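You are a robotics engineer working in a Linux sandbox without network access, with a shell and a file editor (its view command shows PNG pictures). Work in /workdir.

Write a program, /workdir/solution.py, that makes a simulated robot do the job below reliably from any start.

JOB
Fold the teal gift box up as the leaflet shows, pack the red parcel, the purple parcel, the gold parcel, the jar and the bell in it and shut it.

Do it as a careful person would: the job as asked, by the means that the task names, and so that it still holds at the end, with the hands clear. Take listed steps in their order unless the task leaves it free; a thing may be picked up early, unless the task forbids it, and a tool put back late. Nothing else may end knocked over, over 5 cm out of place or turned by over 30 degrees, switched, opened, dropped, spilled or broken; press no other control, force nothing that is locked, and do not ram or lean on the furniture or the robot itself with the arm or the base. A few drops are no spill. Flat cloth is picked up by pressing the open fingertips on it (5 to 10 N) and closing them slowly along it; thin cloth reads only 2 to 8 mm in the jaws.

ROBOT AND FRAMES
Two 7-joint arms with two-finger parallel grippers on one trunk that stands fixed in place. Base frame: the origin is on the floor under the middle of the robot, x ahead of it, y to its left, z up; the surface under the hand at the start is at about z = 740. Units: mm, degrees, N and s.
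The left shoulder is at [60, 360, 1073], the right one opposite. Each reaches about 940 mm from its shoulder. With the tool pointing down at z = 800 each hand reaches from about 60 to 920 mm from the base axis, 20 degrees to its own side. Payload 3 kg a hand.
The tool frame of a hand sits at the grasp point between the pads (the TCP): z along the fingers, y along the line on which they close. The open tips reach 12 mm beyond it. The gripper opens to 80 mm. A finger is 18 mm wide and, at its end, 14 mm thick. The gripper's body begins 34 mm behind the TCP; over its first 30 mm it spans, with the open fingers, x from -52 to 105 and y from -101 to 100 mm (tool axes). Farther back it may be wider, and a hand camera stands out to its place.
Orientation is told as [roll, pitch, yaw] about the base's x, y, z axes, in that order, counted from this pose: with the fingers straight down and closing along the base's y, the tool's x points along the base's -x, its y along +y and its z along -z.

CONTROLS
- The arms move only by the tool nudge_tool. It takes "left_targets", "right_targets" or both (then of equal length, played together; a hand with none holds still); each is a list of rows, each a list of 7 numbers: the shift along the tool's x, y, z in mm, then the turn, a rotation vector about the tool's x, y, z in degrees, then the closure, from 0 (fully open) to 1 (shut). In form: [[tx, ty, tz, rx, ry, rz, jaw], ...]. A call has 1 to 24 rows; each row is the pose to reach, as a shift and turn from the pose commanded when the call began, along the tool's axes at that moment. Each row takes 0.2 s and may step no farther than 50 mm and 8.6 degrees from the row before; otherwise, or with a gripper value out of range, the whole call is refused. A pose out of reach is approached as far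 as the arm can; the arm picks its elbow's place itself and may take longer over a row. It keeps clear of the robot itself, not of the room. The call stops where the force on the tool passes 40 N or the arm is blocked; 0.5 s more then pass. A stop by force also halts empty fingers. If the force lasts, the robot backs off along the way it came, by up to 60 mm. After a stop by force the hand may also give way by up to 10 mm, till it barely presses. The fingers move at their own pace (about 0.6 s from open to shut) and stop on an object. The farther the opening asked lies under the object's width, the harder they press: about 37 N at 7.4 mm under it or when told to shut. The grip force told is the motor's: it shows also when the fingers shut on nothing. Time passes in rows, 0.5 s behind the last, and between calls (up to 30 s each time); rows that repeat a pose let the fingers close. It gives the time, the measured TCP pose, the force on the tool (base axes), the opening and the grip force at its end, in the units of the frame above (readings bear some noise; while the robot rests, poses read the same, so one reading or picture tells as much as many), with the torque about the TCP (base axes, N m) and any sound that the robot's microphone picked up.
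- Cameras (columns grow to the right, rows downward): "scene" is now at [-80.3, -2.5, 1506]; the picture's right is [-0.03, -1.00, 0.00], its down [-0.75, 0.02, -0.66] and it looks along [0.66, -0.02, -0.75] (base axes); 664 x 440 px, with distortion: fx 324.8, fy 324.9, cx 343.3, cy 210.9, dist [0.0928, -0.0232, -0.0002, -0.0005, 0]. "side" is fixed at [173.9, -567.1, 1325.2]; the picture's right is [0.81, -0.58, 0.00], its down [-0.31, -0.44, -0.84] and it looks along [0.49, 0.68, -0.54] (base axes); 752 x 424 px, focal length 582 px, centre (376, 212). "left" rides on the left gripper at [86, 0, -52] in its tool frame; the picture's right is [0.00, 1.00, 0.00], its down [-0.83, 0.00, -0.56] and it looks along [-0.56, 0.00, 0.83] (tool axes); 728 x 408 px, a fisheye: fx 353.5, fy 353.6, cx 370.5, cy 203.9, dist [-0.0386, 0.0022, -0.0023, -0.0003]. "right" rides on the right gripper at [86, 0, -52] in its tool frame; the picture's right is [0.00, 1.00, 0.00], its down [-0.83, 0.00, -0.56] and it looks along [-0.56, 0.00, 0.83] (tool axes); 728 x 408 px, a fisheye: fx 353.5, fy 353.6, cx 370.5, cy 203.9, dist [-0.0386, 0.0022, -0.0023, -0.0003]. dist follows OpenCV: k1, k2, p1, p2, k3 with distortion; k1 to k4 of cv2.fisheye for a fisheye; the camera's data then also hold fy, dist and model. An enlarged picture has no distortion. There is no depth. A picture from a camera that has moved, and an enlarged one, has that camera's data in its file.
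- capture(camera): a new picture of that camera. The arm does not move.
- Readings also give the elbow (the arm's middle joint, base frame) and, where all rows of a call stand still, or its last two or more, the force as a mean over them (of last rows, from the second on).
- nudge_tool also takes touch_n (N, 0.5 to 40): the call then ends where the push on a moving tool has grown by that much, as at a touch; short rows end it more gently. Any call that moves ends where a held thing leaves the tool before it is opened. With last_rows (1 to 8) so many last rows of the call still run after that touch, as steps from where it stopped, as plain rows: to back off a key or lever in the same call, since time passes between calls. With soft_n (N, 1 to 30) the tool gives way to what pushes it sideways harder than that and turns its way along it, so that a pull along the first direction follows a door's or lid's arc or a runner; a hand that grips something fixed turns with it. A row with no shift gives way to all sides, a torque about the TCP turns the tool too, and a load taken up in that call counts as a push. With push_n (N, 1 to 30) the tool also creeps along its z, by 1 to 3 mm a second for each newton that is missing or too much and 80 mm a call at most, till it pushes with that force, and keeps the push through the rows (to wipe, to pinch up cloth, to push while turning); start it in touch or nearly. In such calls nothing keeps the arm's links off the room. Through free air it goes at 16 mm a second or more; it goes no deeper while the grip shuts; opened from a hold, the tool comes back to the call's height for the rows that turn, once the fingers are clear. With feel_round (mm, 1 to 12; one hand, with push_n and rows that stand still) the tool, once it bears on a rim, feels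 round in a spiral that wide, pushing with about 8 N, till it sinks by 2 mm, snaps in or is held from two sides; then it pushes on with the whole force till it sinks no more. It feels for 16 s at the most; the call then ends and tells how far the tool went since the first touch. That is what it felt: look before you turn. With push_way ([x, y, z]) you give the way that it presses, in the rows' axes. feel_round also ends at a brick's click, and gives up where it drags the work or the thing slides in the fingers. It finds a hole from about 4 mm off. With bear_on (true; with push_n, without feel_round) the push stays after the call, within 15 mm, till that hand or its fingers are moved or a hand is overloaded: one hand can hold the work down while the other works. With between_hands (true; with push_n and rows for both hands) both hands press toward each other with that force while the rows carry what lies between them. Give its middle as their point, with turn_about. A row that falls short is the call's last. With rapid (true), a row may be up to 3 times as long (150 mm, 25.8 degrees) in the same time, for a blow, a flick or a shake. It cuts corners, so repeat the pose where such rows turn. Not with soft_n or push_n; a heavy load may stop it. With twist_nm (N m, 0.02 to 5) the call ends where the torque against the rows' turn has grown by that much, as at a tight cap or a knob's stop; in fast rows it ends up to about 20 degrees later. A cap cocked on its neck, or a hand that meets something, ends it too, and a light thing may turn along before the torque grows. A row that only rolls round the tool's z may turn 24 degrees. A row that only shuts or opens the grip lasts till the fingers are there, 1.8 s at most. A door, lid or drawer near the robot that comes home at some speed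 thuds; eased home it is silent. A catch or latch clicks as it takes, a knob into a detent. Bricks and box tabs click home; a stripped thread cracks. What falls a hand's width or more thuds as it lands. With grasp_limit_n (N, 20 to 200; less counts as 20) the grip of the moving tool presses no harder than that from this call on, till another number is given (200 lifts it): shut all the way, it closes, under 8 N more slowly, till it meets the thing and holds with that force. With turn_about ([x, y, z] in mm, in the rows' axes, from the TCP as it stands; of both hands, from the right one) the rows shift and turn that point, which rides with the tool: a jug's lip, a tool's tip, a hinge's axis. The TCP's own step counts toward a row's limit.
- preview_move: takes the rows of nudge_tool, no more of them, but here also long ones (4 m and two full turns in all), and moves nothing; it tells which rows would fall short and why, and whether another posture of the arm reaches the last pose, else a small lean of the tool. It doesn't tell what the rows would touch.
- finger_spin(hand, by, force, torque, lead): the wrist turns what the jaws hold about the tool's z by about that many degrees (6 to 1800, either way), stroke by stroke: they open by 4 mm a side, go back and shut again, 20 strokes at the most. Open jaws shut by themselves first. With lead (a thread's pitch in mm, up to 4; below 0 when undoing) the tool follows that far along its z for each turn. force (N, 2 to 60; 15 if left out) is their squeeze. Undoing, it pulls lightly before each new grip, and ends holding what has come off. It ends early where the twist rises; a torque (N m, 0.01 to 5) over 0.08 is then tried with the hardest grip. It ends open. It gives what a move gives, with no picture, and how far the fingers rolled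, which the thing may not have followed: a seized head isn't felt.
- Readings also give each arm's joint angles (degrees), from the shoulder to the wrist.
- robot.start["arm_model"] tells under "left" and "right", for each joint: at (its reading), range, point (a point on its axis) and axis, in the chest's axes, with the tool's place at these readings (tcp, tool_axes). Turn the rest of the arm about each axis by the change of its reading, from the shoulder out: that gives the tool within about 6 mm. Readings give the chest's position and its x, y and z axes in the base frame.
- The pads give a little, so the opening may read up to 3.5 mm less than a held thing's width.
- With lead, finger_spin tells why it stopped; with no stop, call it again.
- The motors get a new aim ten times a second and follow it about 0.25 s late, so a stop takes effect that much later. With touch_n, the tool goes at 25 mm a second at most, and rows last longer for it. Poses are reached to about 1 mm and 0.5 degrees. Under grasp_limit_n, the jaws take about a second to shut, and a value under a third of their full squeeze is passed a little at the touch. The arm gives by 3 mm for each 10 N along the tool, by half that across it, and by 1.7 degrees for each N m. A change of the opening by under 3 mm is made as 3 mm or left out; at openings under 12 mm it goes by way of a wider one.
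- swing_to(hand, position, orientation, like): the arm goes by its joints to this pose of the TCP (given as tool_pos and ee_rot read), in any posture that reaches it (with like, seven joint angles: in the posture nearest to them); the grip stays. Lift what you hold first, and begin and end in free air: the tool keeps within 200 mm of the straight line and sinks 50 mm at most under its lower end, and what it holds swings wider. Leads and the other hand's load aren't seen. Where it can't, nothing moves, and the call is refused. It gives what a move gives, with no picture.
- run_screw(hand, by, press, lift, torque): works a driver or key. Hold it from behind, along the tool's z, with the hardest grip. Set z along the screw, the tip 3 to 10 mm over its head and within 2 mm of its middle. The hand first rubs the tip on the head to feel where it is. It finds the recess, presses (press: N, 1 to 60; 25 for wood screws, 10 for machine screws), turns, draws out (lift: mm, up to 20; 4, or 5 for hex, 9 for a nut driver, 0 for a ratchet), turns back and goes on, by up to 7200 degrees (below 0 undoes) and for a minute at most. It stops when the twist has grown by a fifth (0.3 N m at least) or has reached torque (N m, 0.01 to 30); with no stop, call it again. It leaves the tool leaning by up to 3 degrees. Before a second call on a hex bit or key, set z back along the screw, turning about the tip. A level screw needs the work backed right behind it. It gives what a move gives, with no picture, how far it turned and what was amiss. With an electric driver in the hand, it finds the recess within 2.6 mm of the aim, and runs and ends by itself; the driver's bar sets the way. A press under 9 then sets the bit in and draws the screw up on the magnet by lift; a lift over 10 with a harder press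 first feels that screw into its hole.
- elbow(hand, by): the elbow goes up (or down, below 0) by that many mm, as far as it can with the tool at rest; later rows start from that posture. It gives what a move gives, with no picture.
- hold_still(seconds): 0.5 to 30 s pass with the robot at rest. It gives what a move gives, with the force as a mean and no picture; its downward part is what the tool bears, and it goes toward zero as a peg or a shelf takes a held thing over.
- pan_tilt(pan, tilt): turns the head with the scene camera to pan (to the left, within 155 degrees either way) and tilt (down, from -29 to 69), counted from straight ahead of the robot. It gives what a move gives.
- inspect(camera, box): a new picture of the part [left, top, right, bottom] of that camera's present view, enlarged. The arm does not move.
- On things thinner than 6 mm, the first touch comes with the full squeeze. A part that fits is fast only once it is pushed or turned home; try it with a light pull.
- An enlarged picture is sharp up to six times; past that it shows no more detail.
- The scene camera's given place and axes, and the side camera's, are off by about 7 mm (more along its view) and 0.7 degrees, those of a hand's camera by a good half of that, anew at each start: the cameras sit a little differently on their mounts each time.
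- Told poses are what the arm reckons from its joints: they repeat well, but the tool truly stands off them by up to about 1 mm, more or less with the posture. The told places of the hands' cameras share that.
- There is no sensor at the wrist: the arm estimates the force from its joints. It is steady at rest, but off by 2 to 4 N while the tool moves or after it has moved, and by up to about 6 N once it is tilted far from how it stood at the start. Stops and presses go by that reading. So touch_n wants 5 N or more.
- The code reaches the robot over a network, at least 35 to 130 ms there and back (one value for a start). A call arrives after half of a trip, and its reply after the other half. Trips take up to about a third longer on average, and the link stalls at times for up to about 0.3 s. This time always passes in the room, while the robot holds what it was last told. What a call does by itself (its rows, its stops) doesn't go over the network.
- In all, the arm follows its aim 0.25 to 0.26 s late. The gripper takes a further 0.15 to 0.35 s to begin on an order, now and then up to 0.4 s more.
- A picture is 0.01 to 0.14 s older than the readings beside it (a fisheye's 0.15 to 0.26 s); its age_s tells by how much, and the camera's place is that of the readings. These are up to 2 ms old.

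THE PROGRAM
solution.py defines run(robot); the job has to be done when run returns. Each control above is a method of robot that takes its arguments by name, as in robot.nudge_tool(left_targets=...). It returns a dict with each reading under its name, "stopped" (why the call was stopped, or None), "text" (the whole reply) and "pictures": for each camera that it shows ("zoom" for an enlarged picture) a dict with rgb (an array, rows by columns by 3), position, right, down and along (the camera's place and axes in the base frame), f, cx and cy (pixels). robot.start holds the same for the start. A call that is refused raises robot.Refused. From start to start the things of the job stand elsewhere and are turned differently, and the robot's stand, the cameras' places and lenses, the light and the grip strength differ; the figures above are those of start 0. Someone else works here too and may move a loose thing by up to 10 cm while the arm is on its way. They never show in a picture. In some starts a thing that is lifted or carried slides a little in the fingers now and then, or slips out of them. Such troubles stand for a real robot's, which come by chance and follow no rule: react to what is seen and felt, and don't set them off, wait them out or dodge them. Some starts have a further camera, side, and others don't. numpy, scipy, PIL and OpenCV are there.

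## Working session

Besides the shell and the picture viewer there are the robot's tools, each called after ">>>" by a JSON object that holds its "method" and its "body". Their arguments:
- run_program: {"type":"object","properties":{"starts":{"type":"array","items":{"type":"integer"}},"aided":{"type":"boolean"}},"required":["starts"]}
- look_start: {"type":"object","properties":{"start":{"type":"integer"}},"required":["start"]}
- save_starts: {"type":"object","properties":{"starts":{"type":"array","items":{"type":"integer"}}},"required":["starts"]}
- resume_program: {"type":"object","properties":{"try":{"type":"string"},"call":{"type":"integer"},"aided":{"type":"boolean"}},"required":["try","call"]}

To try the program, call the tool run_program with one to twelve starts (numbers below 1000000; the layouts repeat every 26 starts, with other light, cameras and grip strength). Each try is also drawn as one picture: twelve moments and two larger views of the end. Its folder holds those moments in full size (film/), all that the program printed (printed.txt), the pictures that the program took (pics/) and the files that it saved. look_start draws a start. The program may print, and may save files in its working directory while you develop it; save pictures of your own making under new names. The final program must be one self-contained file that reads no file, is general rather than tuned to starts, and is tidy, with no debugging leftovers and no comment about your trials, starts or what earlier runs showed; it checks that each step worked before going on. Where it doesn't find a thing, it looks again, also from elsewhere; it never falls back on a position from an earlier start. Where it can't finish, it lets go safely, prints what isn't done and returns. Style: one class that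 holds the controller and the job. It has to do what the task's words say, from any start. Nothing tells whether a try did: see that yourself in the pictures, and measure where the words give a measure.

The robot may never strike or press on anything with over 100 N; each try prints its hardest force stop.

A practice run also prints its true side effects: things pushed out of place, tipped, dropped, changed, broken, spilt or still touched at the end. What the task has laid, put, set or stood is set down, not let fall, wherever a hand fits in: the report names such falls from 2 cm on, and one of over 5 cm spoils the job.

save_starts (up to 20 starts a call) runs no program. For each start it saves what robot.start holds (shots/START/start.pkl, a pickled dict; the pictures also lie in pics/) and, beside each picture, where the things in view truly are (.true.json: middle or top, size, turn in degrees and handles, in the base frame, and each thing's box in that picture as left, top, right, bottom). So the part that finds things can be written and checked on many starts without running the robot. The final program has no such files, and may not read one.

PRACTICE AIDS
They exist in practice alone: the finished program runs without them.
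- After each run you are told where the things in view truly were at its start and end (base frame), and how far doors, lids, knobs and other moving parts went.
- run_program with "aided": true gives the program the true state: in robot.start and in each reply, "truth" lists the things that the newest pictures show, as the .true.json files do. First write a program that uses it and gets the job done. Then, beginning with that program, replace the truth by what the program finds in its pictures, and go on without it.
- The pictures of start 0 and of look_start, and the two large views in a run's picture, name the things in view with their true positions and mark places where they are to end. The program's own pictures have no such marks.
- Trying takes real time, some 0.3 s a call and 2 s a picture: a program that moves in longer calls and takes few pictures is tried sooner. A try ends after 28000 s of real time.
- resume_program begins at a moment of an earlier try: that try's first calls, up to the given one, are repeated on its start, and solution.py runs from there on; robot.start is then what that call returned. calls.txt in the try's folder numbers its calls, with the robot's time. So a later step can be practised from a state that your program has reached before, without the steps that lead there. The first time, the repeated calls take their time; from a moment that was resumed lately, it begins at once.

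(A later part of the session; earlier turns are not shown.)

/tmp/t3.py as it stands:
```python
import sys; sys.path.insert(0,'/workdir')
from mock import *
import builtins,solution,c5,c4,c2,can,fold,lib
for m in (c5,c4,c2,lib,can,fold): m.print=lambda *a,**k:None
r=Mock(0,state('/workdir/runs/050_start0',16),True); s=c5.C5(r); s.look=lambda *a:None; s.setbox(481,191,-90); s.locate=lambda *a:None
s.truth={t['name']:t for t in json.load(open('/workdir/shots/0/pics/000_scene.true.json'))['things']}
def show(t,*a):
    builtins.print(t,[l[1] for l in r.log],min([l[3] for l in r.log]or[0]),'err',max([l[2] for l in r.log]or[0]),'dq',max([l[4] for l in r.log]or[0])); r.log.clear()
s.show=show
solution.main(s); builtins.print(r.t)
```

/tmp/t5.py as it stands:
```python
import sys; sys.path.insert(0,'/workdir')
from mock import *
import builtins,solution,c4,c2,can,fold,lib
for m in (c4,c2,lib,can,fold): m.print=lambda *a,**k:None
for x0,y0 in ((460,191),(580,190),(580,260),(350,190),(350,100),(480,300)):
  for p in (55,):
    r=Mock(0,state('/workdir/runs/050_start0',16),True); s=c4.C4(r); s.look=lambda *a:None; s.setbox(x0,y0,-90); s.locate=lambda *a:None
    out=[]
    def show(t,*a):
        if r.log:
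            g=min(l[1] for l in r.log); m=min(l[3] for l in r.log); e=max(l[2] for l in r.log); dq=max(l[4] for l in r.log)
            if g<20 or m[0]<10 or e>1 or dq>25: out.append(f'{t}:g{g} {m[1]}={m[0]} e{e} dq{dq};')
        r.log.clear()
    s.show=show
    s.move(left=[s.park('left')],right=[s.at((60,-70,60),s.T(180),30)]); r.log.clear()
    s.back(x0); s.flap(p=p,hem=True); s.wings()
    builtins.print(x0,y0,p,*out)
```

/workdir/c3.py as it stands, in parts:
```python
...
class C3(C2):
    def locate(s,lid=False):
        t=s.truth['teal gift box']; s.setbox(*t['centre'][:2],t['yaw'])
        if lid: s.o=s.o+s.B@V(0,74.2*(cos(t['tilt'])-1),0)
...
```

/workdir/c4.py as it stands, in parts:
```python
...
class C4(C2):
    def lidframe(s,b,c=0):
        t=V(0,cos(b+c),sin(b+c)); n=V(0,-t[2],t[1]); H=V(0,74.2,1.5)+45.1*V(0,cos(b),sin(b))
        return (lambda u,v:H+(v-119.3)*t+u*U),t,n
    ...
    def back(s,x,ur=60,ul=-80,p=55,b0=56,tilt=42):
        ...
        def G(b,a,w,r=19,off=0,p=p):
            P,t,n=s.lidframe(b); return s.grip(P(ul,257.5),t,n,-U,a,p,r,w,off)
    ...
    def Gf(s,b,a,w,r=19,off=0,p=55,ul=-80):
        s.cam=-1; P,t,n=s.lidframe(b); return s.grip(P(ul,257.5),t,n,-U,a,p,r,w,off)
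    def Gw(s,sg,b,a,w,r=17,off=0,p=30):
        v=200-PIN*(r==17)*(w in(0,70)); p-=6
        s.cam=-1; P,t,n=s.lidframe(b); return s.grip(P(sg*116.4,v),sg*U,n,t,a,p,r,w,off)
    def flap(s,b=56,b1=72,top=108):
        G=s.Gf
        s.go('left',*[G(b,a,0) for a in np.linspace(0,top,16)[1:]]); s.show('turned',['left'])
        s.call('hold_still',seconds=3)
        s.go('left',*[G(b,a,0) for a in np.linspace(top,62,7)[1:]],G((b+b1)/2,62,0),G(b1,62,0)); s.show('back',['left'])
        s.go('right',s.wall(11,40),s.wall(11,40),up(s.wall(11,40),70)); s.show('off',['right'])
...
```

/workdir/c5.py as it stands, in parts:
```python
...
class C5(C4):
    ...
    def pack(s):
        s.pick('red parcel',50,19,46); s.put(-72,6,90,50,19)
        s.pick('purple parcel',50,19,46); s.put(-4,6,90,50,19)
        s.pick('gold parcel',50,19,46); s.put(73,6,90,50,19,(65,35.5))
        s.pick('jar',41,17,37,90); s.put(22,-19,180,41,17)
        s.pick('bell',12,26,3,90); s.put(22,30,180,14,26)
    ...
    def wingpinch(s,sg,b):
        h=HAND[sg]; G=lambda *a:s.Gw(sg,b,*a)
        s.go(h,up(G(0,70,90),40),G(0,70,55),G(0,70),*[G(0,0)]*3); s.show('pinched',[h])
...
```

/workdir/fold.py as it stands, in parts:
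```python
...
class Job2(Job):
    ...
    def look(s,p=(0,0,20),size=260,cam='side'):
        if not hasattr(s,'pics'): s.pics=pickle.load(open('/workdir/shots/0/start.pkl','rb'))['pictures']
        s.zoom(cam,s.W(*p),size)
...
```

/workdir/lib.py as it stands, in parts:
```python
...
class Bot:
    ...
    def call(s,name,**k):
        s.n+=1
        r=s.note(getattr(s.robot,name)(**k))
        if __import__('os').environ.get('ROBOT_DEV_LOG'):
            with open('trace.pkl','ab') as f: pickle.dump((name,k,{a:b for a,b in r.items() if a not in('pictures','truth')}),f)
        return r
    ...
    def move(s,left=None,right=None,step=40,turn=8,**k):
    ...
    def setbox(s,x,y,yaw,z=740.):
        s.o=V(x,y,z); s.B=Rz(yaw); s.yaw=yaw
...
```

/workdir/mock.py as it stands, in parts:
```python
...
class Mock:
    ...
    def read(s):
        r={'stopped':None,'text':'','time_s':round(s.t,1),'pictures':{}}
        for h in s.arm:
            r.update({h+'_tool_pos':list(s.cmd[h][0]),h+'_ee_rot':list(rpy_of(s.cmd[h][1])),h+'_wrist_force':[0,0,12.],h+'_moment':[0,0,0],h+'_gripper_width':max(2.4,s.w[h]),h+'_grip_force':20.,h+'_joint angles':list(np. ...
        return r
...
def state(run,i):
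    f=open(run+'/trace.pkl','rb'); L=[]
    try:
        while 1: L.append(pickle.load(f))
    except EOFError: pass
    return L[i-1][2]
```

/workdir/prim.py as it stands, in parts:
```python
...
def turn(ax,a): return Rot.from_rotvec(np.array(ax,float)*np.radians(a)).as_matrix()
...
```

View /workdir/view/leaf1.png

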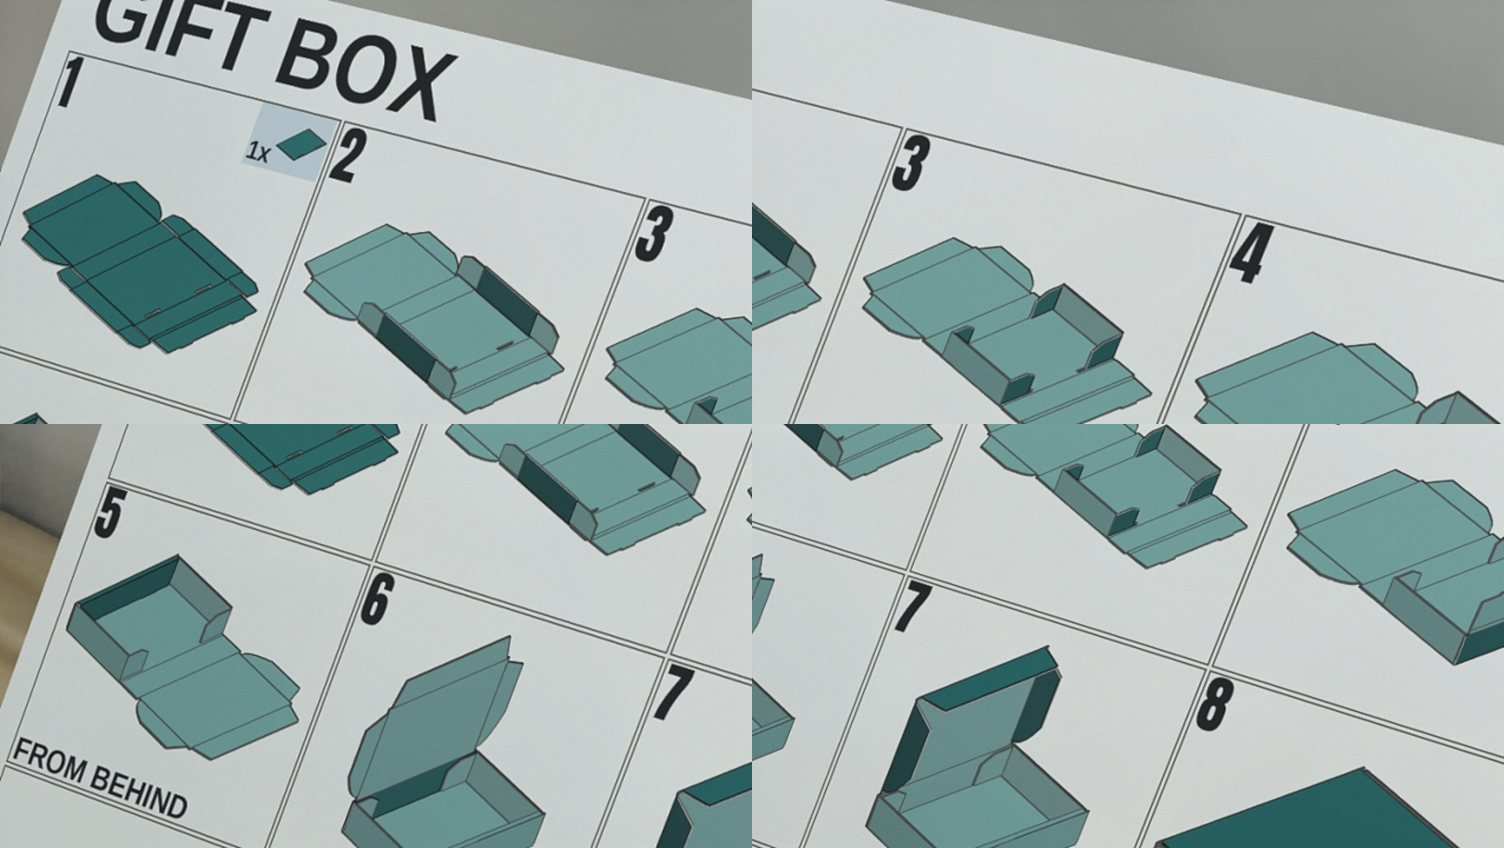

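View /workdir/view/ortho.png

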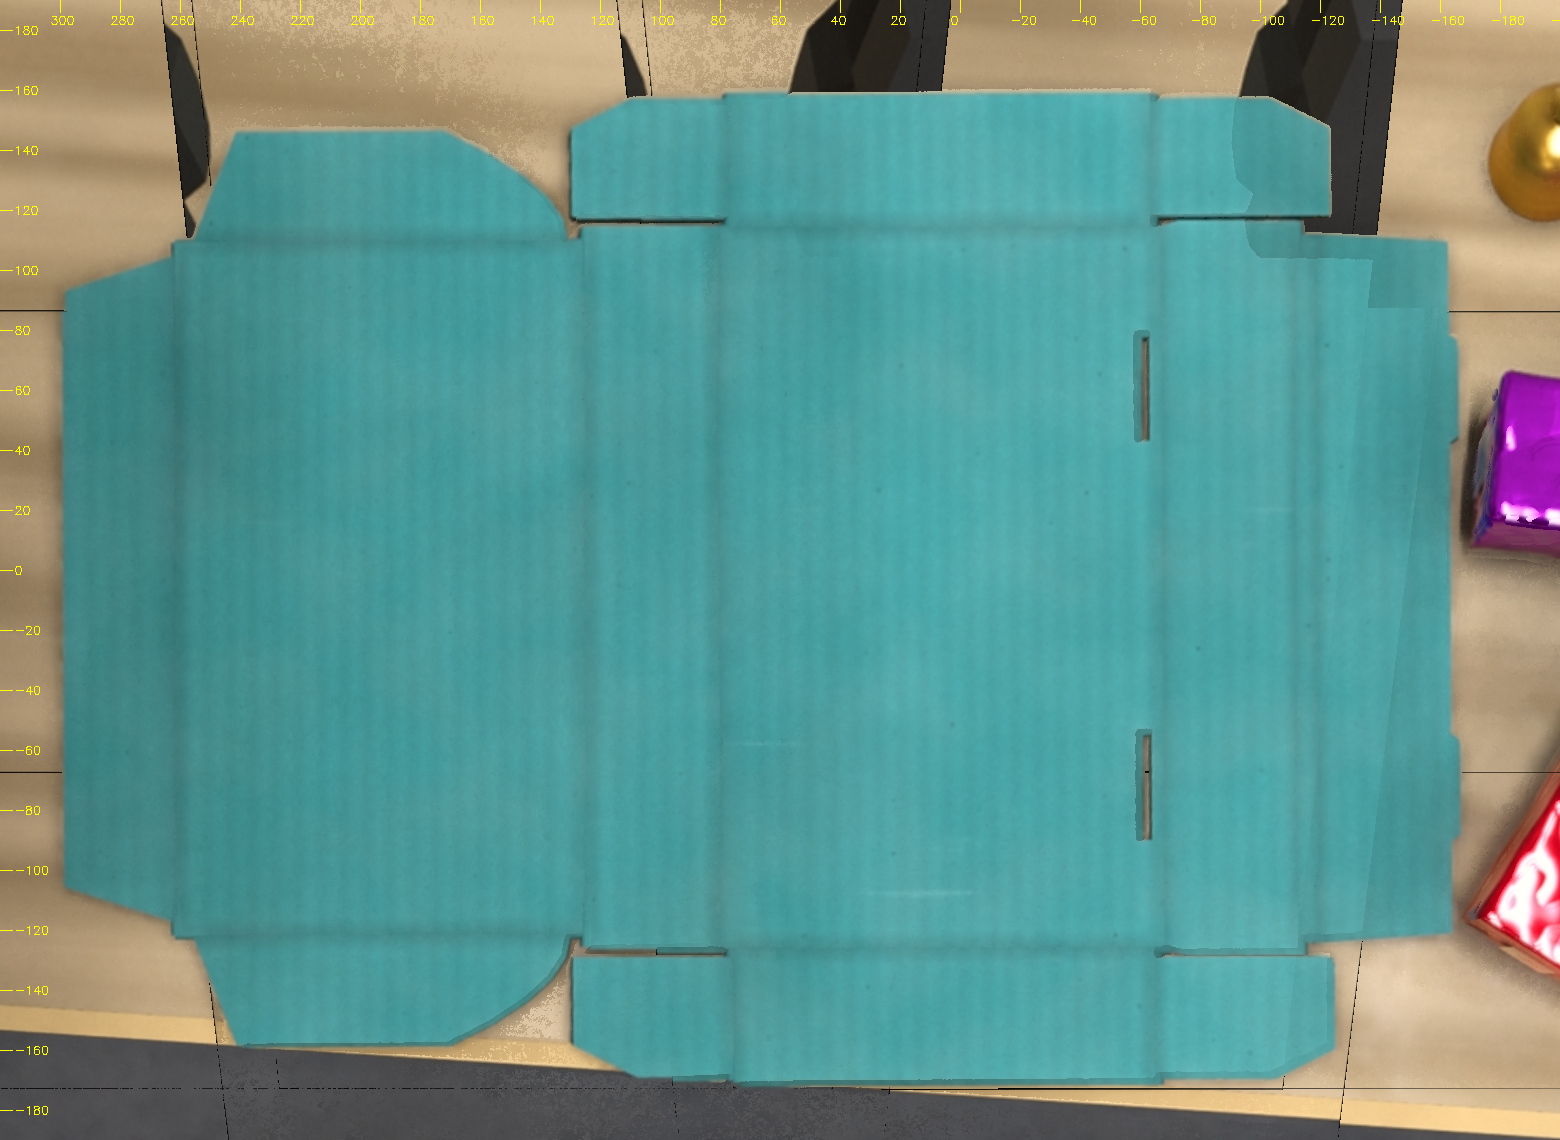

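```bash
cd /workdir && cat runs/063_start0/log.txt | sed 's/ j\[[^]]*\]//g; s/  */ /g' | cut -c1-230 | tail -22; cat > c6.py <<'EOF'
from c5 import *
class C6(C5):
    def wingturn(s,sg,b,top=94,rest=55):
        h=HAND[sg]; G=lambda *a:s.Gw(sg,b,*a)
        s.go(h,*[G(a,0) for a in np.linspace(0,top,13)[1:]]); s.show('turned',[h])
        s.call('hold_still',seconds=3)
        s.go(h,*[G(a,0) for a in np.linspace(top,rest,6)[1:]]); s.show('rest',[h])
    def lid(s,x=460,b=59,b2=54,rest=53):
        s.back(x,b0=b); s.flap(b,b)
        s.go('right',s.at((220,0,180),s.T(150,-20),70))
        s.wingpinch(1,b)
        s.go('left',s.Gf(b,62,30),s.Gf(b,62,30),s.Gf(b,62,30,60)); s.show('rel')
        s.move(left=[s.at((-230,150,260),s.T(60,0),70)],right=[s.Gw(1,b2,0,0)])
        s.wingpinch(-1,b2); s.wingturn(-1,b2,rest=rest); s.wingturn(1,b2,rest=rest)
        both=lambda *a:s.move(left=[s.Gw(-1,*x) for x in a],right=[s.Gw(1,*x) for x in a])
        both((45,rest,0),(45,rest,30),(45,rest,30),(45,rest,30,70)); s.show('rel'); s.locate()
    def corner(s,sg,th,a,lift=0,out=0,pitch=25,rho=36,w=38,t0=100,D=21):
        """outer pad edge on the wing, inner fingertip over the lid"""
        P,t,n=s.lidframe(90,th-90); d=sg*U*cos(a)+n*sin(a); m=sg*U*sin(a)-n*cos(a)
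        R=turn(U,-pitch)@turn((0,sg,0),rho)@s.T(90); sy=np.sign(R[0,1]*sg)
        return s.at(P(sg*116.4,119.3+t0)+d*D+m*1.5+sg*U*out-n*lift,R,w,(0,sy*w/2,12))
EOF
cat > solution.py <<'EOF'
import sys,os; sys.path.insert(0,'/workdir'); os.environ['ROBOT_DEV_LOG']='1'
from c6 import *
def run(robot):
    try: main(C6(robot))
    except Abort: pass
def main(s):
    s.locate(); s.lid()
    s.move(left=[s.at((-330,60,260),s.T(0,0),80)],right=[(V(560,-100,960),Rz(0)@R0,0)]); s.locate()
    s.pack(); s.call('capture',camera='scene')
    s.move(left=[s.at((-150,200,260),s.T(0,-15),80)],right=[s.at((220,-70,150),s.T(180,-40),36)]); s.show('staged')
EOF
sed -i 's/import builtins,solution,c5,/import builtins,solution,c6,c5,/; s/for m in (c5,/for m in (c6,c5,/; s/s=c5.C5(r)/s=c6.C6(r)/' /tmp/t3.py; python3 /tmp/t3.py 2>&1 | head -24
```

```text
#3 86: l [-13. 48.5 183.7] F[-2.4 1.7 -0.5] w80.1 | r [101. -71.3 41.2] F[-1.9 2.1 -0.7] w9.2 || LF=91.9 L=5.9 box[524.0, 199.0, 742.0] y-90.0 t0
#4 108: l [-12.5 -2.2 174.7] F[-1.3 1.7 1.1] w80.1 | r [101.1 -71.6 41.4] F[-1.9 0.9 -0.2] w9.2 || L=16.1 RBE=90.1 box[523.0, 199.0, 741.0] y-89.0 t0
#5 open: l [-12.5 -2. 174.8] F[-0.4 1.6 0.3] w80.1 | r [100.4 -70.9 41.5] F[-0.5 2.3 -0.7] w20.2 || WT=84.8 IW=94.2 box[523.0, 200.0, 741.0] y-89.0 t0
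#6 off: r [260.3 150.2 121.2] F[ 0.4 -0.2 -1.5] w30.2 || L=10.7 BW=90.5 LBE=90.0 box[512.0, 197.0, 741.0] y-87.0 t0
#7 156: l [-13. -77.1 109. ] F[-0.9 1.3 2. ] w80.1 || L=63.3 LS=89.0 box[512.0, 197.0, 741.0] y-87.0 t0
#8 tilt: l [-13.2 -63.6 119.1] F[-0.8 1.2 0.1] w80.1 || L=66.2 box[512.0, 197.0, 741.0] y-87.0 t0
#9 157: l [-12.7 -40.4 108.1] F[-0.5 0. 1.5] w79.8 || L=67.2 box[512.0, 197.0, 741.0] y-87.0 t0
#10 158: l [-12.6 -20.9 98.8] F[-0. -0.1 2.7] w79.8 || L=69.5 BW=89.7 box[513.0, 197.0, 741.0] y-87.0 t0
#11 159: l [-12.5 0.4 90.6] F[ 0.4 -1.1 3.5] w79.5 || L=75.9 BW=85.1 LBE=89.2 box[514.0, 197.0, 741.0] y-87.0 t0
#12 160: l [-12.6 12.5 86.8] F[ 0.4 -2.1 6. ] w79.5 || L=77.0 box[516.0, 198.0, 741.0] y-88.0 t0
#13 163: l [-12.1 14.9 84.8] F[-0. -4.2 7.6] w79.2 || L=78.2 box[517.0, 198.0, 741.0] y-88.0 t0
#14 167: l [-12.7 15.1 82.1] F[ 0.2 -4.6 9.3] w79.0 || L=82.4 BW=86.0 LLW=93.1 box[518.0, 199.0, 741.0] y-88.0 t0
#15 171: l [-12.6 14. 79.2] F[-1.6 -3.1 8.3] w79.2 || L=88.9 BW=86.8 box[518.0, 199.0, 741.0] y-88.0 t0
#16 175: l [-12.5 13.5 77.7] F[-0.3 0.8 9.1] w79.5 || L=92.2 box[518.0, 199.0, 741.0] y-88.0 t0
#18 176: l [-12.9 -9.8 78. ] F[2.5 0.7 6. ] w80.1 || L=89.8 BW=90.7 LBE=94.0 box[498.0, 197.0, 741.0] y-88.0 t0
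#19 177: l [-13.5 -37.7 78.4] F[-0.8 2.2 7.1] w80.1 || box[471.0, 196.0, 741.0] y-87.0 t0
#20 178: l [-13. -72.5 77.8] F[-0.5 1.7 4.1] w80.1 || box[437.0, 193.0, 741.0] y-86.0 t0
#21 180: l [-12.5 -81.5 75.8] F[-0.5 3.3 8.9] w80.1 || L=91.5 box[428.0, 192.0, 741.0] y-86.0 t0
#22 182: l [-12.6 -81.6 73.6] F[ 0. 2.6 16. ] w79.5 || box[428.0, 192.0, 741.0] y-86.0 t0
#23 184: l [-12.6 -80.4 72.3] F[-0. -0.7 25. ] w78.7 || L=93.2 LF=90.0 BW=89.5 LBE=92.1 box[428.0, 192.0, 741.0] y-86.0 t0
#25 rel: l [-12.8 -80.8 84.6] F[-0.1 2.9 1.7] w80.1 || L=81.3 LF=92.1 BW=86.7 LBE=89.3 box[428.0, 192.0, 741.0] y-86.0 t0
#26 rel: l [-12.8 -81.6 112.2] F[0.1 0.6 0.8] w80.1 || L=68.0 BW=83.3 RLW=102.2 box[428.0, 192.0, 741.0] y-86.0 t0
pinch [146] (55, 'rj6') err 0 dq 13
up [156] (45, 'rj6') err 0 dq 10
flap [209, 210] (10, 'lj7') err 0 dq 8
down [193] (19, 'lj7') err 0 dq 10
94 [128] (34, 'lj4') err 0 dq 8
rest [134] (38, 'lj7') err 0 dq 8
turned [116] (38, 'lj4') err 0 dq 11
back [122] (38, 'lj4') err 0 dq 12
off [146] (52, 'rj4') err 0 dq 4
pinched [173, 212] (26, 'rj2') err 0 dq 15
rel [212] (40, 'lj4') err 0 dq 4
pinched [231, 267] (25, 'rj2') err 0 dq 8
turned [140] (21, 'lj5') err 0 dq 15
rest [147] (0, 'lj6') err 0 dq 16
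turned [76] (21, 'rj6') err 0 dq 16
rest [84] (21, 'rj6') err 0 dq 16
rel [148] (0, 'lj5') err 36 dq 24
red parcel g20.0 [230, 418, 421] (0, 'lj2') err 1025 dq 45
red parcel g20.0 [418] (39, 'rj4') err 0 dq 5
down g20.0 [184, 208] (35, 'rj4') err 0 dq 10
put [198] (35, 'rj4') err 0 dq 11
purple parcel g20.0 [377, 501] (37, 'rj4') err 0 dq 9
purple parcel g20.0 [497] (60, 'rj4') err 0 dq 4
down g20.0 [211, 233] (35, 'rj4') err 0 dq 8
```

```bash
cd /workdir && python3 - <<'EOF'
import re
t=open('c6.py').read()
a=t.index("    def wingturn"); b=t.index("    def corner")
t=t[:a]+'''    def wingturn(s,sg,b,top=94):
        h=HAND[sg]; G=lambda *a:s.Gw(sg,b,*a)
        s.go(h,*[G(a,0) for a in np.linspace(0,top,13)[1:]]); s.show('turned',[h])
        s.call('hold_still',seconds=3)
    def lid(s,x=460,b=59,rest=53,top=94):
        s.back(x,b0=b); s.flap(b,b)
        s.go('right',s.at((220,0,180),s.T(150,-20),70))
        s.wingpinch(1,b); s.wingturn(1,b); s.go('right',*[s.Gw(1,b,a,0) for a in np.linspace(top,rest,6)[1:]]); s.show('rest')
        s.go('left',s.Gf(b,62,30),s.Gf(b,62,30),s.Gf(b,62,30,60),s.at((-230,150,260),s.T(60,0),70)); s.show('rel')
        s.wingpinch(-1,b); s.wingturn(-1,b)
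        G=lambda *a:s.Gw(-1,b,*a)
        s.go('left',G(top-8,0),G(top-16,0),G(top-16,50),G(top-16,50),G(top-16,50,60),s.at((-250,100,280),s.T(20,0),70)); s.show('rel')
        s.go('right',*[s.Gw(1,*x) for x in ((52,rest,0),(45,rest,0),(45,rest,30),(45,rest,30),(45,rest,30,70))]); s.show('rel'); s.locate()
'''+t[b:]
open('c6.py','w').write(t)
EOF
python3 /tmp/t3.py 2>&1 | sed -n 8,22p
```

```text
back [122] (38, 'lj4') err 0 dq 12
off [146] (52, 'rj4') err 0 dq 4
pinched [173, 212] (26, 'rj2') err 0 dq 15
turned [61] (0, 'rj5') err 64 dq 24
rest [75] (0, 'rj5') err 24 dq 10
rel [156] (40, 'lj4') err 0 dq 6
pinched [214] (52, 'lj2') err 0 dq 9
turned [77] (0, 'lj5') err 0 dq 18
rel [84] (6, 'lj5') err 0 dq 30
rel [280] (2, 'rj6') err 0 dq 15
red parcel g20.0 [316, 368, 413] (0, 'rj5') err 245 dq 15
red parcel g20.0 [384] (0, 'rj5') err 91 dq 3
down g20.0 [49, 196] (0, 'rj5') err 394 dq 40
put [50] (0, 'rj5') err 399 dq 39
purple parcel g20.0 [329, 443] (0, 'rj5') err 327 dq 18
```

```bash
cd /workdir && cat > /tmp/t4.py <<'EOF'
import sys; sys.path.insert(0,'/workdir')
from mock import *
import builtins,c6,c5,c4,c2,can,fold,lib
for m in (c6,c5,c4,c2,lib,can,fold): m.print=lambda *a,**k:None
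print=builtins.print
r=Mock(0,state('/workdir/runs/050_start0',16),True)
print(np.degrees(r.arm['left'].rng).T)
for x,y in ((460,191),(460,300),(520,191),(580,191)):
  for b in (44,50,56):
    r=Mock(0,state('/workdir/runs/050_start0',16),True); s=c6.C6(r); s.setbox(x,y,-90); s.show=lambda *a:None
    s.go('left',s.at((-230,150,260),s.T(60,0),70)); s.go('right',s.at((220,0,180),s.T(150,-20),70))
    out=[]
    for sg,h in ((1,'right'),(-1,'left')):
        s.wingpinch(sg,b); r.log.clear(); o=[]
        for a in (0,30,50,70,94):
            s.go(h,s.Gw(sg,b,a,0)); o.append(np.degrees(r.q[h][4:]).round().astype(int).tolist())
        out.append(f'{h[0]} {o} dq{max(l[4] for l in r.log)} err{max(l[2] for l in r.log)}')
        s.go(h,s.Gw(sg,b,53,0))
    print(x,y,b,*out)
EOF
python3 /tmp/t4.py | sed 's/, /,/g'; sed -n 1,30p runs/062_start0/log.txt | grep -E "turned|pinched" | cut -c1-150
```

```text
[[-164.  -99. -164.    6. -164.  -33. -209.]
 [ 164.   99.  164.  174.  164.  179.  119.]]
460 191 44 r [[16,43,-65],[21,11,-45],[26,3,-25],[22,8,7],[10,29,42]] dq14 err0 l [[35,84,-90],[47,53,-84],[54,31,-76],[50,11,-56],[18,3,-2]] dq17 err0
460 191 50 r [[14,38,-69],[22,4,-51],[31,-6,-33],[36,1,-4],[26,24,35]] dq18 err0 l [[37,81,-97],[52,50,-93],[64,28,-88],[71,5,-78],[49,-5,-28]] dq23 err0
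460 191 56 r [[13,33,-73],[22,-3,-56],[36,-16,-42],[60,-6,-25],[45,23,26]] dq22 err0 l [[39,78,-104],[58,48,-102],[76,27,-101],[103,3,-112],[157,-7,-138]] dq22 err0
460 300 44 r [[3,39,-54],[5,10,-27],[11,5,-3],[9,15,26],[1,41,53]] dq11 err0 l [[29,96,-90],[39,62,-85],[45,40,-78],[46,18,-64],[21,2,-18]] dq15 err0
460 300 50 r [[0,34,-57],[5,3,-30],[16,-2,-8],[19,9,21],[12,36,50]] dq14 err0 l [[30,92,-97],[43,59,-93],[54,37,-88],[62,14,-81],[52,-7,-47]] dq17 err0
460 300 56 r [[-2,29,-60],[5,-4,-34],[22,-10,-15],[34,3,11],[27,32,45]] dq13 err0 l [[32,89,-104],[48,57,-101],[63,36,-100],[82,12,-102],[145,-4,-141]] dq25 err0
520 191 44 r [[11,52,-61],[13,19,-39],[15,10,-17],[11,13,12],[1,33,44]] dq11 err0 l [[30,88,-82],[39,53,-76],[43,32,-67],[37,14,-46],[13,8,1]] dq12 err0
520 191 50 r [[10,47,-65],[14,12,-44],[19,1,-23],[21,5,6],[13,26,40]] dq14 err0 l [[31,84,-89],[44,49,-84],[52,27,-77],[51,6,-61],[32,0,-14]] dq17 err0
520 191 56 r [[8,41,-69],[14,5,-49],[24,-7,-31],[36,-2,-6],[31,22,32]] dq15 err0 l [[33,80,-96],[49,46,-93],[62,23,-91],[75,-2,-88],[87,-23,-77]] dq10 err0
580 191 44 r [[11,69,-58],[10,29,-37],[8,18,-13],[3,20,15],[-6,40,44]] dq12 err0 l [[0,95,-65],[-3,51,-49],[-6,30,-33],[-10,16,-11],[-23,15,26]] dq13 err0
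580 191 50 r [[9,60,-63],[10,21,-41],[12,9,-18],[10,11,11],[3,31,43]] dq11 err0 l [[27,91,-81],[36,51,-76],[41,29,-68],[38,10,-48],[22,5,-6]] dq12 err0
580 191 56 r [[8,52,-67],[10,14,-46],[16,1,-25],[21,3,4],[17,24,38]] dq12 err0 l [[28,85,-88],[40,47,-85],[49,23,-79],[52,2,-65],[46,-4,-26]] dq16 err0
#9 turned: l [-89.6 143.2 165. ] F[1.6 0.8 1.6] w2.5 j[30, 106, 63, -61] || LF=106.2 L=5.5 box[460.0, 191.0, 741.0] y-90.0 t0
#14 pinched: r [144.7 141.  113.6] F[-0.5  1.9 -1.8] w2.5 j[65, 14, 30, -75] || LF=62.5 LBE=89.2 BW=54.2 box[457.0, 191.0, 743.0] y-90.0 t1
#22 pinched: l [-143.6  151.1  107.3] F[ 1.8  0.2 -0.5] w2.5 j[35, 33, 77, -98] || RLW=-0.4 LLW=0.1 BW=49.5 box[457.0, 189.0, 743.0] y-90.0 t1
#24 turned: l [-108.   129.   123.4] F[-0.2  2.  -0.6] w2.5 j[-27, 140, -19, -107] || LLW=107.2 BW=50.3 box[456.0, 188.0, 743.0] y-90.0 t1
#32 turned: r [110.  130.2 122.2] F[ 7.4  0.1 -2.1] w2.5 j[-62, 32, 41, 44] || RLW=108.3 box[457.0, 189.0, 742.0] y-90.0 t0
```

```bash
cd /workdir && python3 - <<'EOF'
t=open('c6.py').read()
t=t.replace("def lid(s,x=460,b=59,rest=53,top=94):\n        s.back(x,b0=b); s.flap(b,b)","def lid(s,x=485,b=49,rest=53,top=94):\n        s.back(x,b0=59); s.flap(59,b)")
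t=t.replace("((52,rest,0),(45,rest,0),","((45,rest,0),")
open('c6.py','w').write(t)
EOF
python3 /tmp/t3.py 2>&1 | sed -n 1,20p
```

```text
pinch [146] (55, 'rj6') err 0 dq 13
up [149] (45, 'rj6') err 0 dq 10
flap [201, 222] (7, 'lj7') err 0 dq 9
down [193] (16, 'lj7') err 0 dq 10
94 [128] (38, 'lj7') err 0 dq 9
rest [134] (36, 'lj7') err 0 dq 8
turned [116] (43, 'lj4') err 0 dq 11
back [122] (43, 'lj4') err 0 dq 12
off [163] (55, 'rj4') err 0 dq 4
pinched [193, 212] (21, 'rj2') err 0 dq 12
turned [84] (23, 'rj2') err 0 dq 10
rest [91] (32, 'rj6') err 0 dq 10
rel [156] (53, 'lj4') err 0 dq 5
pinched [214] (42, 'lj2') err 0 dq 8
turned [59] (30, 'lj6') err 0 dq 14
rel [67] (30, 'lj6') err 0 dq 15
rel [266] (38, 'rj6') err 0 dq 6
red parcel g20.0 [292, 390, 413] (39, 'rj4') err 0 dq 12
red parcel g20.0 [415] (39, 'rj4') err 0 dq 5
down g20.0 [93, 140] (38, 'rj2') err 0 dq 11
```

>>> {"method": "resume_program", "body": {"try": "050_start0", "call": 91, "aided": true}}

```text
start 0: the program ran to its end; ended at 386 s after 61 calls; force stops 0; side effects: none; picture: runs/064_start0/film.png
truly, at the start (base frame, mm): teal gift box middle [568.0, 123.0, 741.0], turned 4.0 degrees; red parcel middle [501.0, -100.0, 757.0], turned 152.0 degrees; teal gift box inside top [568.0, 125.0, 743.0], turned 4.0 degrees; purple parcel middle [614.0, -102.0, 757.0], turned -93.0 degrees; gold parcel middle [708.0, -207.0, 757.0], turned -125.0 degrees; jar middle [551.0, -200.0, 756.0], turned 7.0 degrees; bell middle [725.0, -69.0, 757.0], turned 180.0 degrees; teal gift box right back ear middle [705.0, 229.0, 741.0], turned to 0.0 degrees (shut 90.0, open 0.0); red saddle middle [598.0, -345.0, 760.0], turned -5.0 degrees; teal gift box back wall middle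 [561.0, 220.0, 741.0], turned to -0.0 degrees (shut 90.0, open 0.0); teal gift box right lid wing middle [688.0, 323.0, 741.0], turned to 0.0 degrees (shut 90.0, open 0.0); teal gift box lid middle [555.0, 311.0, 741.0], turned to 0.0 degrees (shut 90.0, open 0.0); teal gift box right side middle [712.0, 133.0, 741.0], turned to 0.0 degrees (shut 90.0, open 0.0); wooden elephant middle [714.0, -452.0, 791.0], turned -86.0 degrees; red wheel with axle middle [598.0, -470.0, 768.0], turned -69.0 degrees; yellow seat middle [503.0, -345.0, 751.0], turned 3.0 degrees
truly, at the end (base frame, mm): teal gift box middle [481.0, 192.0, 741.0], turned -90.0 degrees; red parcel middle [488.0, 270.0, 760.0], turned 180.0 degrees; teal gift box inside top [483.0, 192.0, 743.0], turned -90.0 degrees; purple parcel middle [487.0, 220.0, 760.0], turned 180.0 degrees; gold parcel middle [487.0, 121.0, 760.0], turned -180.0 degrees; jar middle [462.0, 170.0, 759.0], turned 7.0 degrees; bell middle [511.0, 170.0, 760.0], turned 180.0 degrees; teal gift box right side middle [481.0, 70.0, 764.0], turned to 89.0 degrees (shut 90.0, open 0.0); teal gift box right front ear middle [410.0, 98.0, 764.0], turned to 89.6 degrees (shut 90.0, open 0.0); teal gift box left lid wing middle [637.0, 319.0, 827.0], turned to 51.7 degrees (shut 90.0, open 0.0); teal gift box lid flap middle [693.0, 191.0, 877.0], turned to 59.5 degrees (shut 90.0, open 0.0); teal gift box right back ear middle [553.0, 95.0, 764.0], turned to 88.8 degrees (shut 90.0, open 0.0); teal gift box lid middle [643.0, 191.0, 815.0], turned to 0.3 degrees (shut 90.0, open 0.0); teal gift box wall top middle [410.0, 192.0, 787.0], turned to 85.8 degrees (shut 90.0, open 0.0); teal gift box right lid wing middle [637.0, 64.0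, 827.0], turned to 51.6 degrees (shut 90.0, open 0.0); teal gift box inner wall middle [414.0, 192.0, 765.0], turned to 93.3 degrees (shut 90.0, open 0.0)
truly, parts that move: teal gift box right back ear turns from 90 (shut) to 0 (open) degrees: 0 at the start, 0 to 89.3 on the way, 88.8 at the end; teal gift box back wall turns from 90 (shut) to 0 (open) degrees: -0 at the start, -1.4 to 47.5 on the way, 39.6 at the end; teal gift box right lid wing turns from 90 (shut) to 0 (open) degrees: 0 at the start, -0.3 to 93.1 on the way, 51.6 at the end; teal gift box lid turns from 90 (shut) to 0 (open) degrees: 0 at the start, 0 to 12.7 on the way, 0.3 at the end; teal gift box right side turns from 90 (shut) to 0 (open) degrees: 0 at the start, 0 to 89.1 on the way, 89 at the end; teal gift box front wall turns from 90 (shut) to 0 (open) degrees: 89.4 at the start, 89.3 to 89.9 on the way, 89.4 at the end; teal gift box inner wall turns from 90 (shut) to 0 (open) degrees: 93 at the start, 93 to 94.1 on the way, 93.3 at the end; teal gift box wall top turns from 90 (shut) to 0 (open) degrees: 86.1 at the start, 85.8 to 86.7 on the way, 85.8 at the end
```

```bash
cd /workdir && ./q 200 | sed 's/ F\[[^]]*\]//g' | grep -v -E "parcel|jar|bell|down g|put:|pushed|^ red"; tail -3 runs/064_start0/calls.txt | cut -c1-100
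```

```text
19:16:32
== 064_start0
#1 pinch: r [ 62.1 -70.8 23.8] w9.2 j[26, -34, 22, -14] || RFE=89.6 FW=89.5 IW=94.0 WT=86.6 RS=89.0 RBE=88.1 LS=89.0 LBE=88.5 box[481, 190, 742] y-90.0 t0
#2 up: r [ 61.6 -87.2 42.1] w9.2 j[-15, -96, 22, 60] || LLW=0.8 box[466, 190, 812] y-90.0 t41
#4 flap: l [-89.6 190. 262.2] w2.5 j[16, 42, 101, 104] || box[465, 191, 812] y-90.0 t41
#5 down: l [-89.8 195.9 172.1] w2.5 j[15, 41, 87, 87] | r [ 61.7 -71.4 24.1] w9.2 j[26, -32, 22, -16] || LF=-1.9 L=12.7 box[484, 191, 743] y-90.0 t1
#6 94: l [-89.6 60. 209.6] w2.5 j[19, 62, 63, 38] || L=10.4 RBE=89.2 box[485, 191, 742] y-90.0 t0
#8 rest: l [-89.5 182.1 180.5] w2.5 j[17, 41, 83, 83] || LF=-0.5 L=2.8 box[485, 190, 742] y-90.0 t0
#9 turned: l [-89.2 143.4 165. ] w2.5 j[30, 105, 61, -60] || LF=106.4 L=5.4 box[485, 190, 741] y-90.0 t0
#11 back: l [-89.7 185.6 163.1] w2.5 j[26, 65, 50, 23] || LF=62.0 L=1.9 box[485, 190, 741] y-90.0 t0
#12 off: r [ 62.4 -70.7 92.3] w40.3 j[33, -26, 28, -19] || WT=85.8 IW=93.3 box[484, 191, 742] y-90.0 t0
#14 pinched: r [145.4 159.9 100.5] w2.5 j[62, 13, 42, -67] || L=1.1 BW=47.4 box[483, 191, 742] y-90.0 t0
#15 turned: r [116.1 139. 119.3] w2.5 j[-40, 17, 25, 37] || RLW=93.0 box[484, 191, 742] y-90.0 t0
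#17 rest: l [-90.1 184.6 163.2] w2.5 j[26, 65, 50, 23] | r [133.5 142.9 116.2] w2.5 j[33, 29, -1, -25] || RLW=53.2 L=2.0 BW=46.4 box[482, 192, 742] y-90.0 t0
#18 rel: l [-230.2 150.3 259.7] w69.7 j[18, -4, 53, -33] | r [134. 142.9 115.3] w2.5 j[33, 29, -1, -25] || LF=59.6 box[481, 191, 741] y-90.0 t0
#19 pinched: l [-143.7 159.7 100.3] w2.5 j[32, 33, 82, -91] || LLW=-0.2 L=3.2 BW=45.4 box[481, 191, 742] y-90.0 t0
#20 turned: l [-115.1 138.9 118.7] w2.5 j[-24, 38, -1, -19] || LLW=93.1 L=2.3 BW=46.2 box[481, 191, 742] y-90.0 t0
#22 rel: l [-250.5 100.1 280.2] w70.0 j[7, 0, 53, -79] | r [133.8 142.9 115.3] w2.5 j[33, 29, -1, -25] || LLW=51.7 box[481, 191, 741] y-90.0 t0
#23 rel: l [-250.3 100.4 279.8] w70.0 j[7, 0, 53, -79] | r [165.6 120.5 139.7] w29.7 j[36, 35, 3, -29] || RLW=51.6 L=0.4 BW=39.7 box[481, 191, 741] y-90.0 t0
 stopped: stopped in row 3 (right hand): the held thing left the tool
#39 ABORT: l [-329.1 60.6 259.8] w80.1 j[2, 0, 49, -108] | r [399.4 225.8 102.6] w45.6 j[6, -5, 42, -38] || box[481, 192, 741] y-90.0 t0
#61 staged: l [-150.4 199.7 260.1] w80.1 j[10, 14, 56, -99] | r [219.7 -69.9 149.7] w35.6 j[45, 85, 24, -129] || box[481, 192, 741] y-90.0 t0
150 383.1 s nudge_tool
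151 383.1 s capture
152 385.7 s nudge_tool
```

```bash
cd /workdir && python3 - <<'EOF'
t=open('c6.py').read()
a=t.index("    def corner")
t=t[:a]+'''    def corner(s,sg,th,u,lift=0,pitch=28,rho=36,w=38,t0=98):
        """inner fingertip on the lid, outer pad edge at u"""
        P,t,n=s.lidframe(90,th-90)
        R=turn(U,-pitch)@turn((0,sg,0),rho)@s.T(90); sy=np.sign(R[0,1]*sg)
        o=V(0,-sy*w/2,12); p=P(sg*(u-w*cos(rho)),119.3+t0)-n*(1.5+lift+8*abs(R[:,0]@n))
        return s.at(p,R,w,o)
    def shut(s,b0=39,ul=-15,ur=92,x=525):
        RR=s.T(180,-42); RL=s.T(0,-15); sy=np.sign(RL[1,1])
        wall=lambda back,w:s.at(V(ur,-70.6,33)+UP*back,RR,w,(0,0,12))
        s.go('right',wall(70,22),wall(25,22),wall(0,22),wall(0,0),wall(0,0),grasp_limit_n=200); s.show('hold',['right'])
        s.setbox(x,s.o[1],-90); s.go('right',wall(0,0),step=10)
        def push(th,out=0,b=90):
            b=min(th,b); P,t,n=s.lidframe(b,th-b)
            p=P(ul,259)-n*1.5+V(0,out,-9-max(0,th-50)/10) if th<90 else P(ul,241)-n*(1.5+out)
            return s.at(p,RL,80,(0,sy*40,12))
        s.go('left',up(push(b0,22),90),push(b0,22),push(b0,5),*[push(a) for a in np.linspace(b0,86,8)]); s.show('86')
        s.go('left',*[push(a) for a in np.linspace(92,108,4)]); s.show('108')
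        s.go('right',wall(0,20),wall(0,20),wall(0,20)); s.show('open')
        s.go('right',s.at((ur+25,-70.6,62),RR,20,(0,0,12)),s.at((220,-110,110),RR,20),s.at((260,0,170),s.T(130,-10),38)); s.show('off',['right'])
        s.go('left',push(114),push(120),push(125)); s.show('125',['left']); s.locate()
        C=s.corner
        s.go('right',C(1,125,170,30),C(1,125,142,20),C(1,125,141,4),C(1,125,141,-1)); s.show('corner')
        s.go('left',push(125,12),up(push(125,15),50),s.at((-220,40,230),s.T(45,-10),38)); s.show('L off'); s.locate()
        s.go('left',C(-1,125,170,30),C(-1,125,142,20),C(-1,125,141,4),C(-1,125,141,-1)); s.show('corner'); s.call('capture',camera='scene')
        both=lambda *a,**k:s.move(left=[C(-1,*x) for x in a],right=[C(1,*x) for x in a],**k)
        both((125,135),(125,129,.5),(126,124,1)); s.show('124')
        both((127,119,1),(128,116,1)); s.show('116')
        both((129,114,1)); s.show('114'); s.look((0,20,70),200)
        for th in (135,140,146,152,159):
            both((th-3,114),(th,114)); s.show(f'{th}')
        both((159,119),(160,124),(163,126),(166,126)); s.show('166'); s.look((0,20,70),200)
        s.call('hold_still',seconds=3)
        both((163,127),(160,128,10),(160,140,50)); s.show('free'); s.locate()
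    def tuck(s,D=21,rho=25,w=34):
        RL=turn(U,-28)@s.T(-90); R=turn(U,rho)@s.T(180); sy=np.sign(R[1,1])
        stop=lambda out,z=36:s.at((0,75.7+out,z),RL,80,(8.5*np.sign(-RL[1,0]),0,12))
        def P(th,g,c=0,lift=0,w=w):
            F=s.lidframe(90,th-90)[0](0,257.5)
            return s.at(F+D*V(0,cos(g),sin(g))+1.5*V(0,sin(g),-cos(g))+V(0,c,lift),R,w,(0,-sy*w/2,12))
        s.move(left=[s.at((-150,120,170),s.T(0,-10),80),stop(40,120),stop(12),stop(2)],right=[s.at((160,-60,190),s.T(150,0),w),P(155,215,-10,60),P(155,215,-10,30),P(155,215,-6,8)]); s.show('ready')
        two=lambda *a:s.move(left=[stop(-x[2]) for x in a],right=[P(*x) for x in a])
        two((156,218,0),(158,226,.5),(159,235,1.5)); s.show('235')
        two((159,245,2.5),(160,255,3.5)); s.show('255')
        two((160,263,4.2),(161,270,4.8)); s.show('270'); s.look((0,-40,50),160)
        two((163,270,4.8),(165,270,4.8)); s.show('165')
        two((167,270,4.8),(169,270,4.8)); s.show('169')
        two((169,264,2),(169,258,0),(169,250,-2)); s.show('let')
        s.go('right',P(169,250,-4,40)); s.show('up')
        RR=s.T(90); H=lambda z:s.at((0,-45,z),RR,60,(0,0,12))
        s.go('right',H(110),H(80),H(70),H(62),H(55),H(50),H(46),H(44)); s.show('home')
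        s.call('hold_still',seconds=6); s.show('held')
        s.go('right',H(47),H(52),H(90)); s.show('R off')
        s.go('left',stop(8),stop(30,120)); s.show('L off')
        s.call('hold_still',seconds=10); s.show('end'); s.look((0,0,30),200)
'''
open('c6.py','w').write(t)
EOF
cat > solution.py <<'EOF'
import sys,os; sys.path.insert(0,'/workdir'); os.environ['ROBOT_DEV_LOG']='1'
from c6 import *
def run(robot):
    try: main(C6(robot))
    except Abort: pass
def main(s):
    s.locate(); s.shut(); s.tuck()
EOF
sed "s#state('/workdir/runs/050_start0',16)#state('/workdir/runs/064_start0',61)#" /tmp/t3.py > /tmp/t5.py; python3 /tmp/t5.py
```

```text
hold [255] (33, 'rj4') err 0 dq 8
86 [262, 91] (39, 'rj6') err 0 dq 4
108 [82] (32, 'lj4') err 0 dq 3
open [82] (39, 'rj6') err 0 dq 0
off [84] (32, 'rj4') err 0 dq 19
125 [143] (27, 'lj4') err 0 dq 2
corner [82] (42, 'rj4') err 0 dq 9
L off [81] (28, 'lj4') err 0 dq 5
corner [152] (39, 'lj4') err 0 dq 6
124 [118] (54, 'lj4') err 0 dq 1
116 [102] (54, 'lj4') err 0 dq 0
114 [98] (53, 'lj4') err 0 dq 0
135 [98] (51, 'lj4') err 0 dq 1
140 [98] (50, 'lj4') err 0 dq 1
146 [98] (49, 'lj4') err 0 dq 1
152 [98] (48, 'lj4') err 0 dq 1
159 [98] (47, 'lj4') err 0 dq 1
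166 [108] (47, 'lj4') err 0 dq 1
free [124] (47, 'lj4') err 0 dq 3
ready [74, 47] (48, 'lj2') err 0 dq 6
235 [48] (50, 'lj2') err 0 dq 2
255 [45] (50, 'lj2') err 0 dq 1
270 [39] (50, 'lj2') err 0 dq 0
165 [40] (51, 'lj2') err 0 dq 1
169 [41] (51, 'lj2') err 0 dq 0
let [48] (50, 'lj2') err 0 dq 1
up [53] (61, 'rj2') err 0 dq 2
home [-20] (53, 'rj2') err 0 dq 5
held [] 0 err 0 dq 0
R off [-17] (53, 'rj2') err 0 dq 4
L off [-13] (49, 'lj2') err 0 dq 3
end [] 0 err 0 dq 0
55.6000000000002
```

```bash
cd /workdir && python3 - <<'EOF'
t=open('c6.py').read()
t=t.replace("RR=s.T(90); H=lambda z:s.at((0,-45,z),RR,60,(0,0,12))","RR=turn(U,20)@s.T(180); H=lambda z:s.at((0,-50,z),RR,0,(0,-sy*10,12))")
open('c6.py','w').write(t)
EOF
python3 /tmp/t5.py | tail -7
```

```text
up [53] (61, 'rj2') err 0 dq 2
home [24] (55, 'rj2') err 0 dq 10
held [] 0 err 0 dq 0
R off [32] (56, 'rj2') err 0 dq 4
L off [38] (49, 'lj2') err 0 dq 3
end [] 0 err 0 dq 0
53.40000000000017
```

>>> {"method": "resume_program", "body": {"try": "064_start0", "call": 152, "aided": true}}

```text
start 0: the program ran to its end; ended at 468 s after 40 calls; force stops 0; side effects: wish box on the floor; wish parcel red on the floor; wish parcel purple on the floor; wish jar on the floor; wish bell on the floor; wish box right dust is still touched; picture: runs/065_start0/film.png
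truly, at the start (base frame, mm): teal gift box middle [568.0, 123.0, 741.0], turned 4.0 degrees; red parcel middle [501.0, -100.0, 757.0], turned 152.0 degrees; teal gift box inside top [568.0, 125.0, 743.0], turned 4.0 degrees; purple parcel middle [614.0, -102.0, 757.0], turned -93.0 degrees; gold parcel middle [708.0, -207.0, 757.0], turned -125.0 degrees; jar middle [551.0, -200.0, 756.0], turned 7.0 degrees; bell middle [725.0, -69.0, 757.0], turned 180.0 degrees; teal gift box right back ear middle [705.0, 229.0, 741.0], turned to 0.0 degrees (shut 90.0, open 0.0); red saddle middle [598.0, -345.0, 760.0], turned -5.0 degrees; teal gift box back wall middle [561.0, 220.0, 741.0], turned to -0.0 degrees (shut 90.0, open 0.0); teal gift box right lid wing middle [688.0, 323.0, 741.0], turned to 0.0 degrees (shut 90.0, open 0.0); teal gift box lid middle [555.0, 311.0, 741.0], turned to 0.0 degrees (shut 90.0, open 0.0); teal gift box right side middle [712.0, 133.0, 741.0], turned to 0.0 degrees (shut 90.0, open 0.0); wooden elephant middle [714.0, -452.0, 791.0], turned -86.0 degrees; red wheel with axle middle [598.0, -470.0, 768.0], turned -69.0 degrees; yellow seat middle [503.0, -345.0, 751.0], turned 3.0 degrees
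truly, at the end (base frame, mm): 
truly, parts that move: teal gift box right back ear turns from 90 (shut) to 0 (open) degrees: 0 at the start, 0 to 90.1 on the way, 90 at the end; teal gift box back wall turns from 90 (shut) to 0 (open) degrees: -0 at the start, -1.4 to 90.6 on the way, 90.2 at the end; teal gift box right lid wing turns from 90 (shut) to 0 (open) degrees: 0 at the start, -0.3 to 93.1 on the way, 49.5 at the end; teal gift box lid turns from 90 (shut) to 0 (open) degrees: 0 at the start, 0 to 27.9 on the way, 18 at the end; teal gift box right side turns from 90 (shut) to 0 (open) degrees: 0 at the start, 0 to 89.1 on the way, 89 at the end; teal gift box front wall turns from 90 (shut) to 0 (open) degrees: 89.4 at the start, 89.3 to 89.9 on the way, 89.4 at the end; teal gift box inner wall turns from 90 (shut) to 0 (open) degrees: 93 at the start, 93 to 94.7 on the way, 94 at the end; teal gift box wall top turns from 90 (shut) to 0 (open) degrees: 86.1 at the start, 85.1 to 86.7 on the way, 85.1 at the end
```

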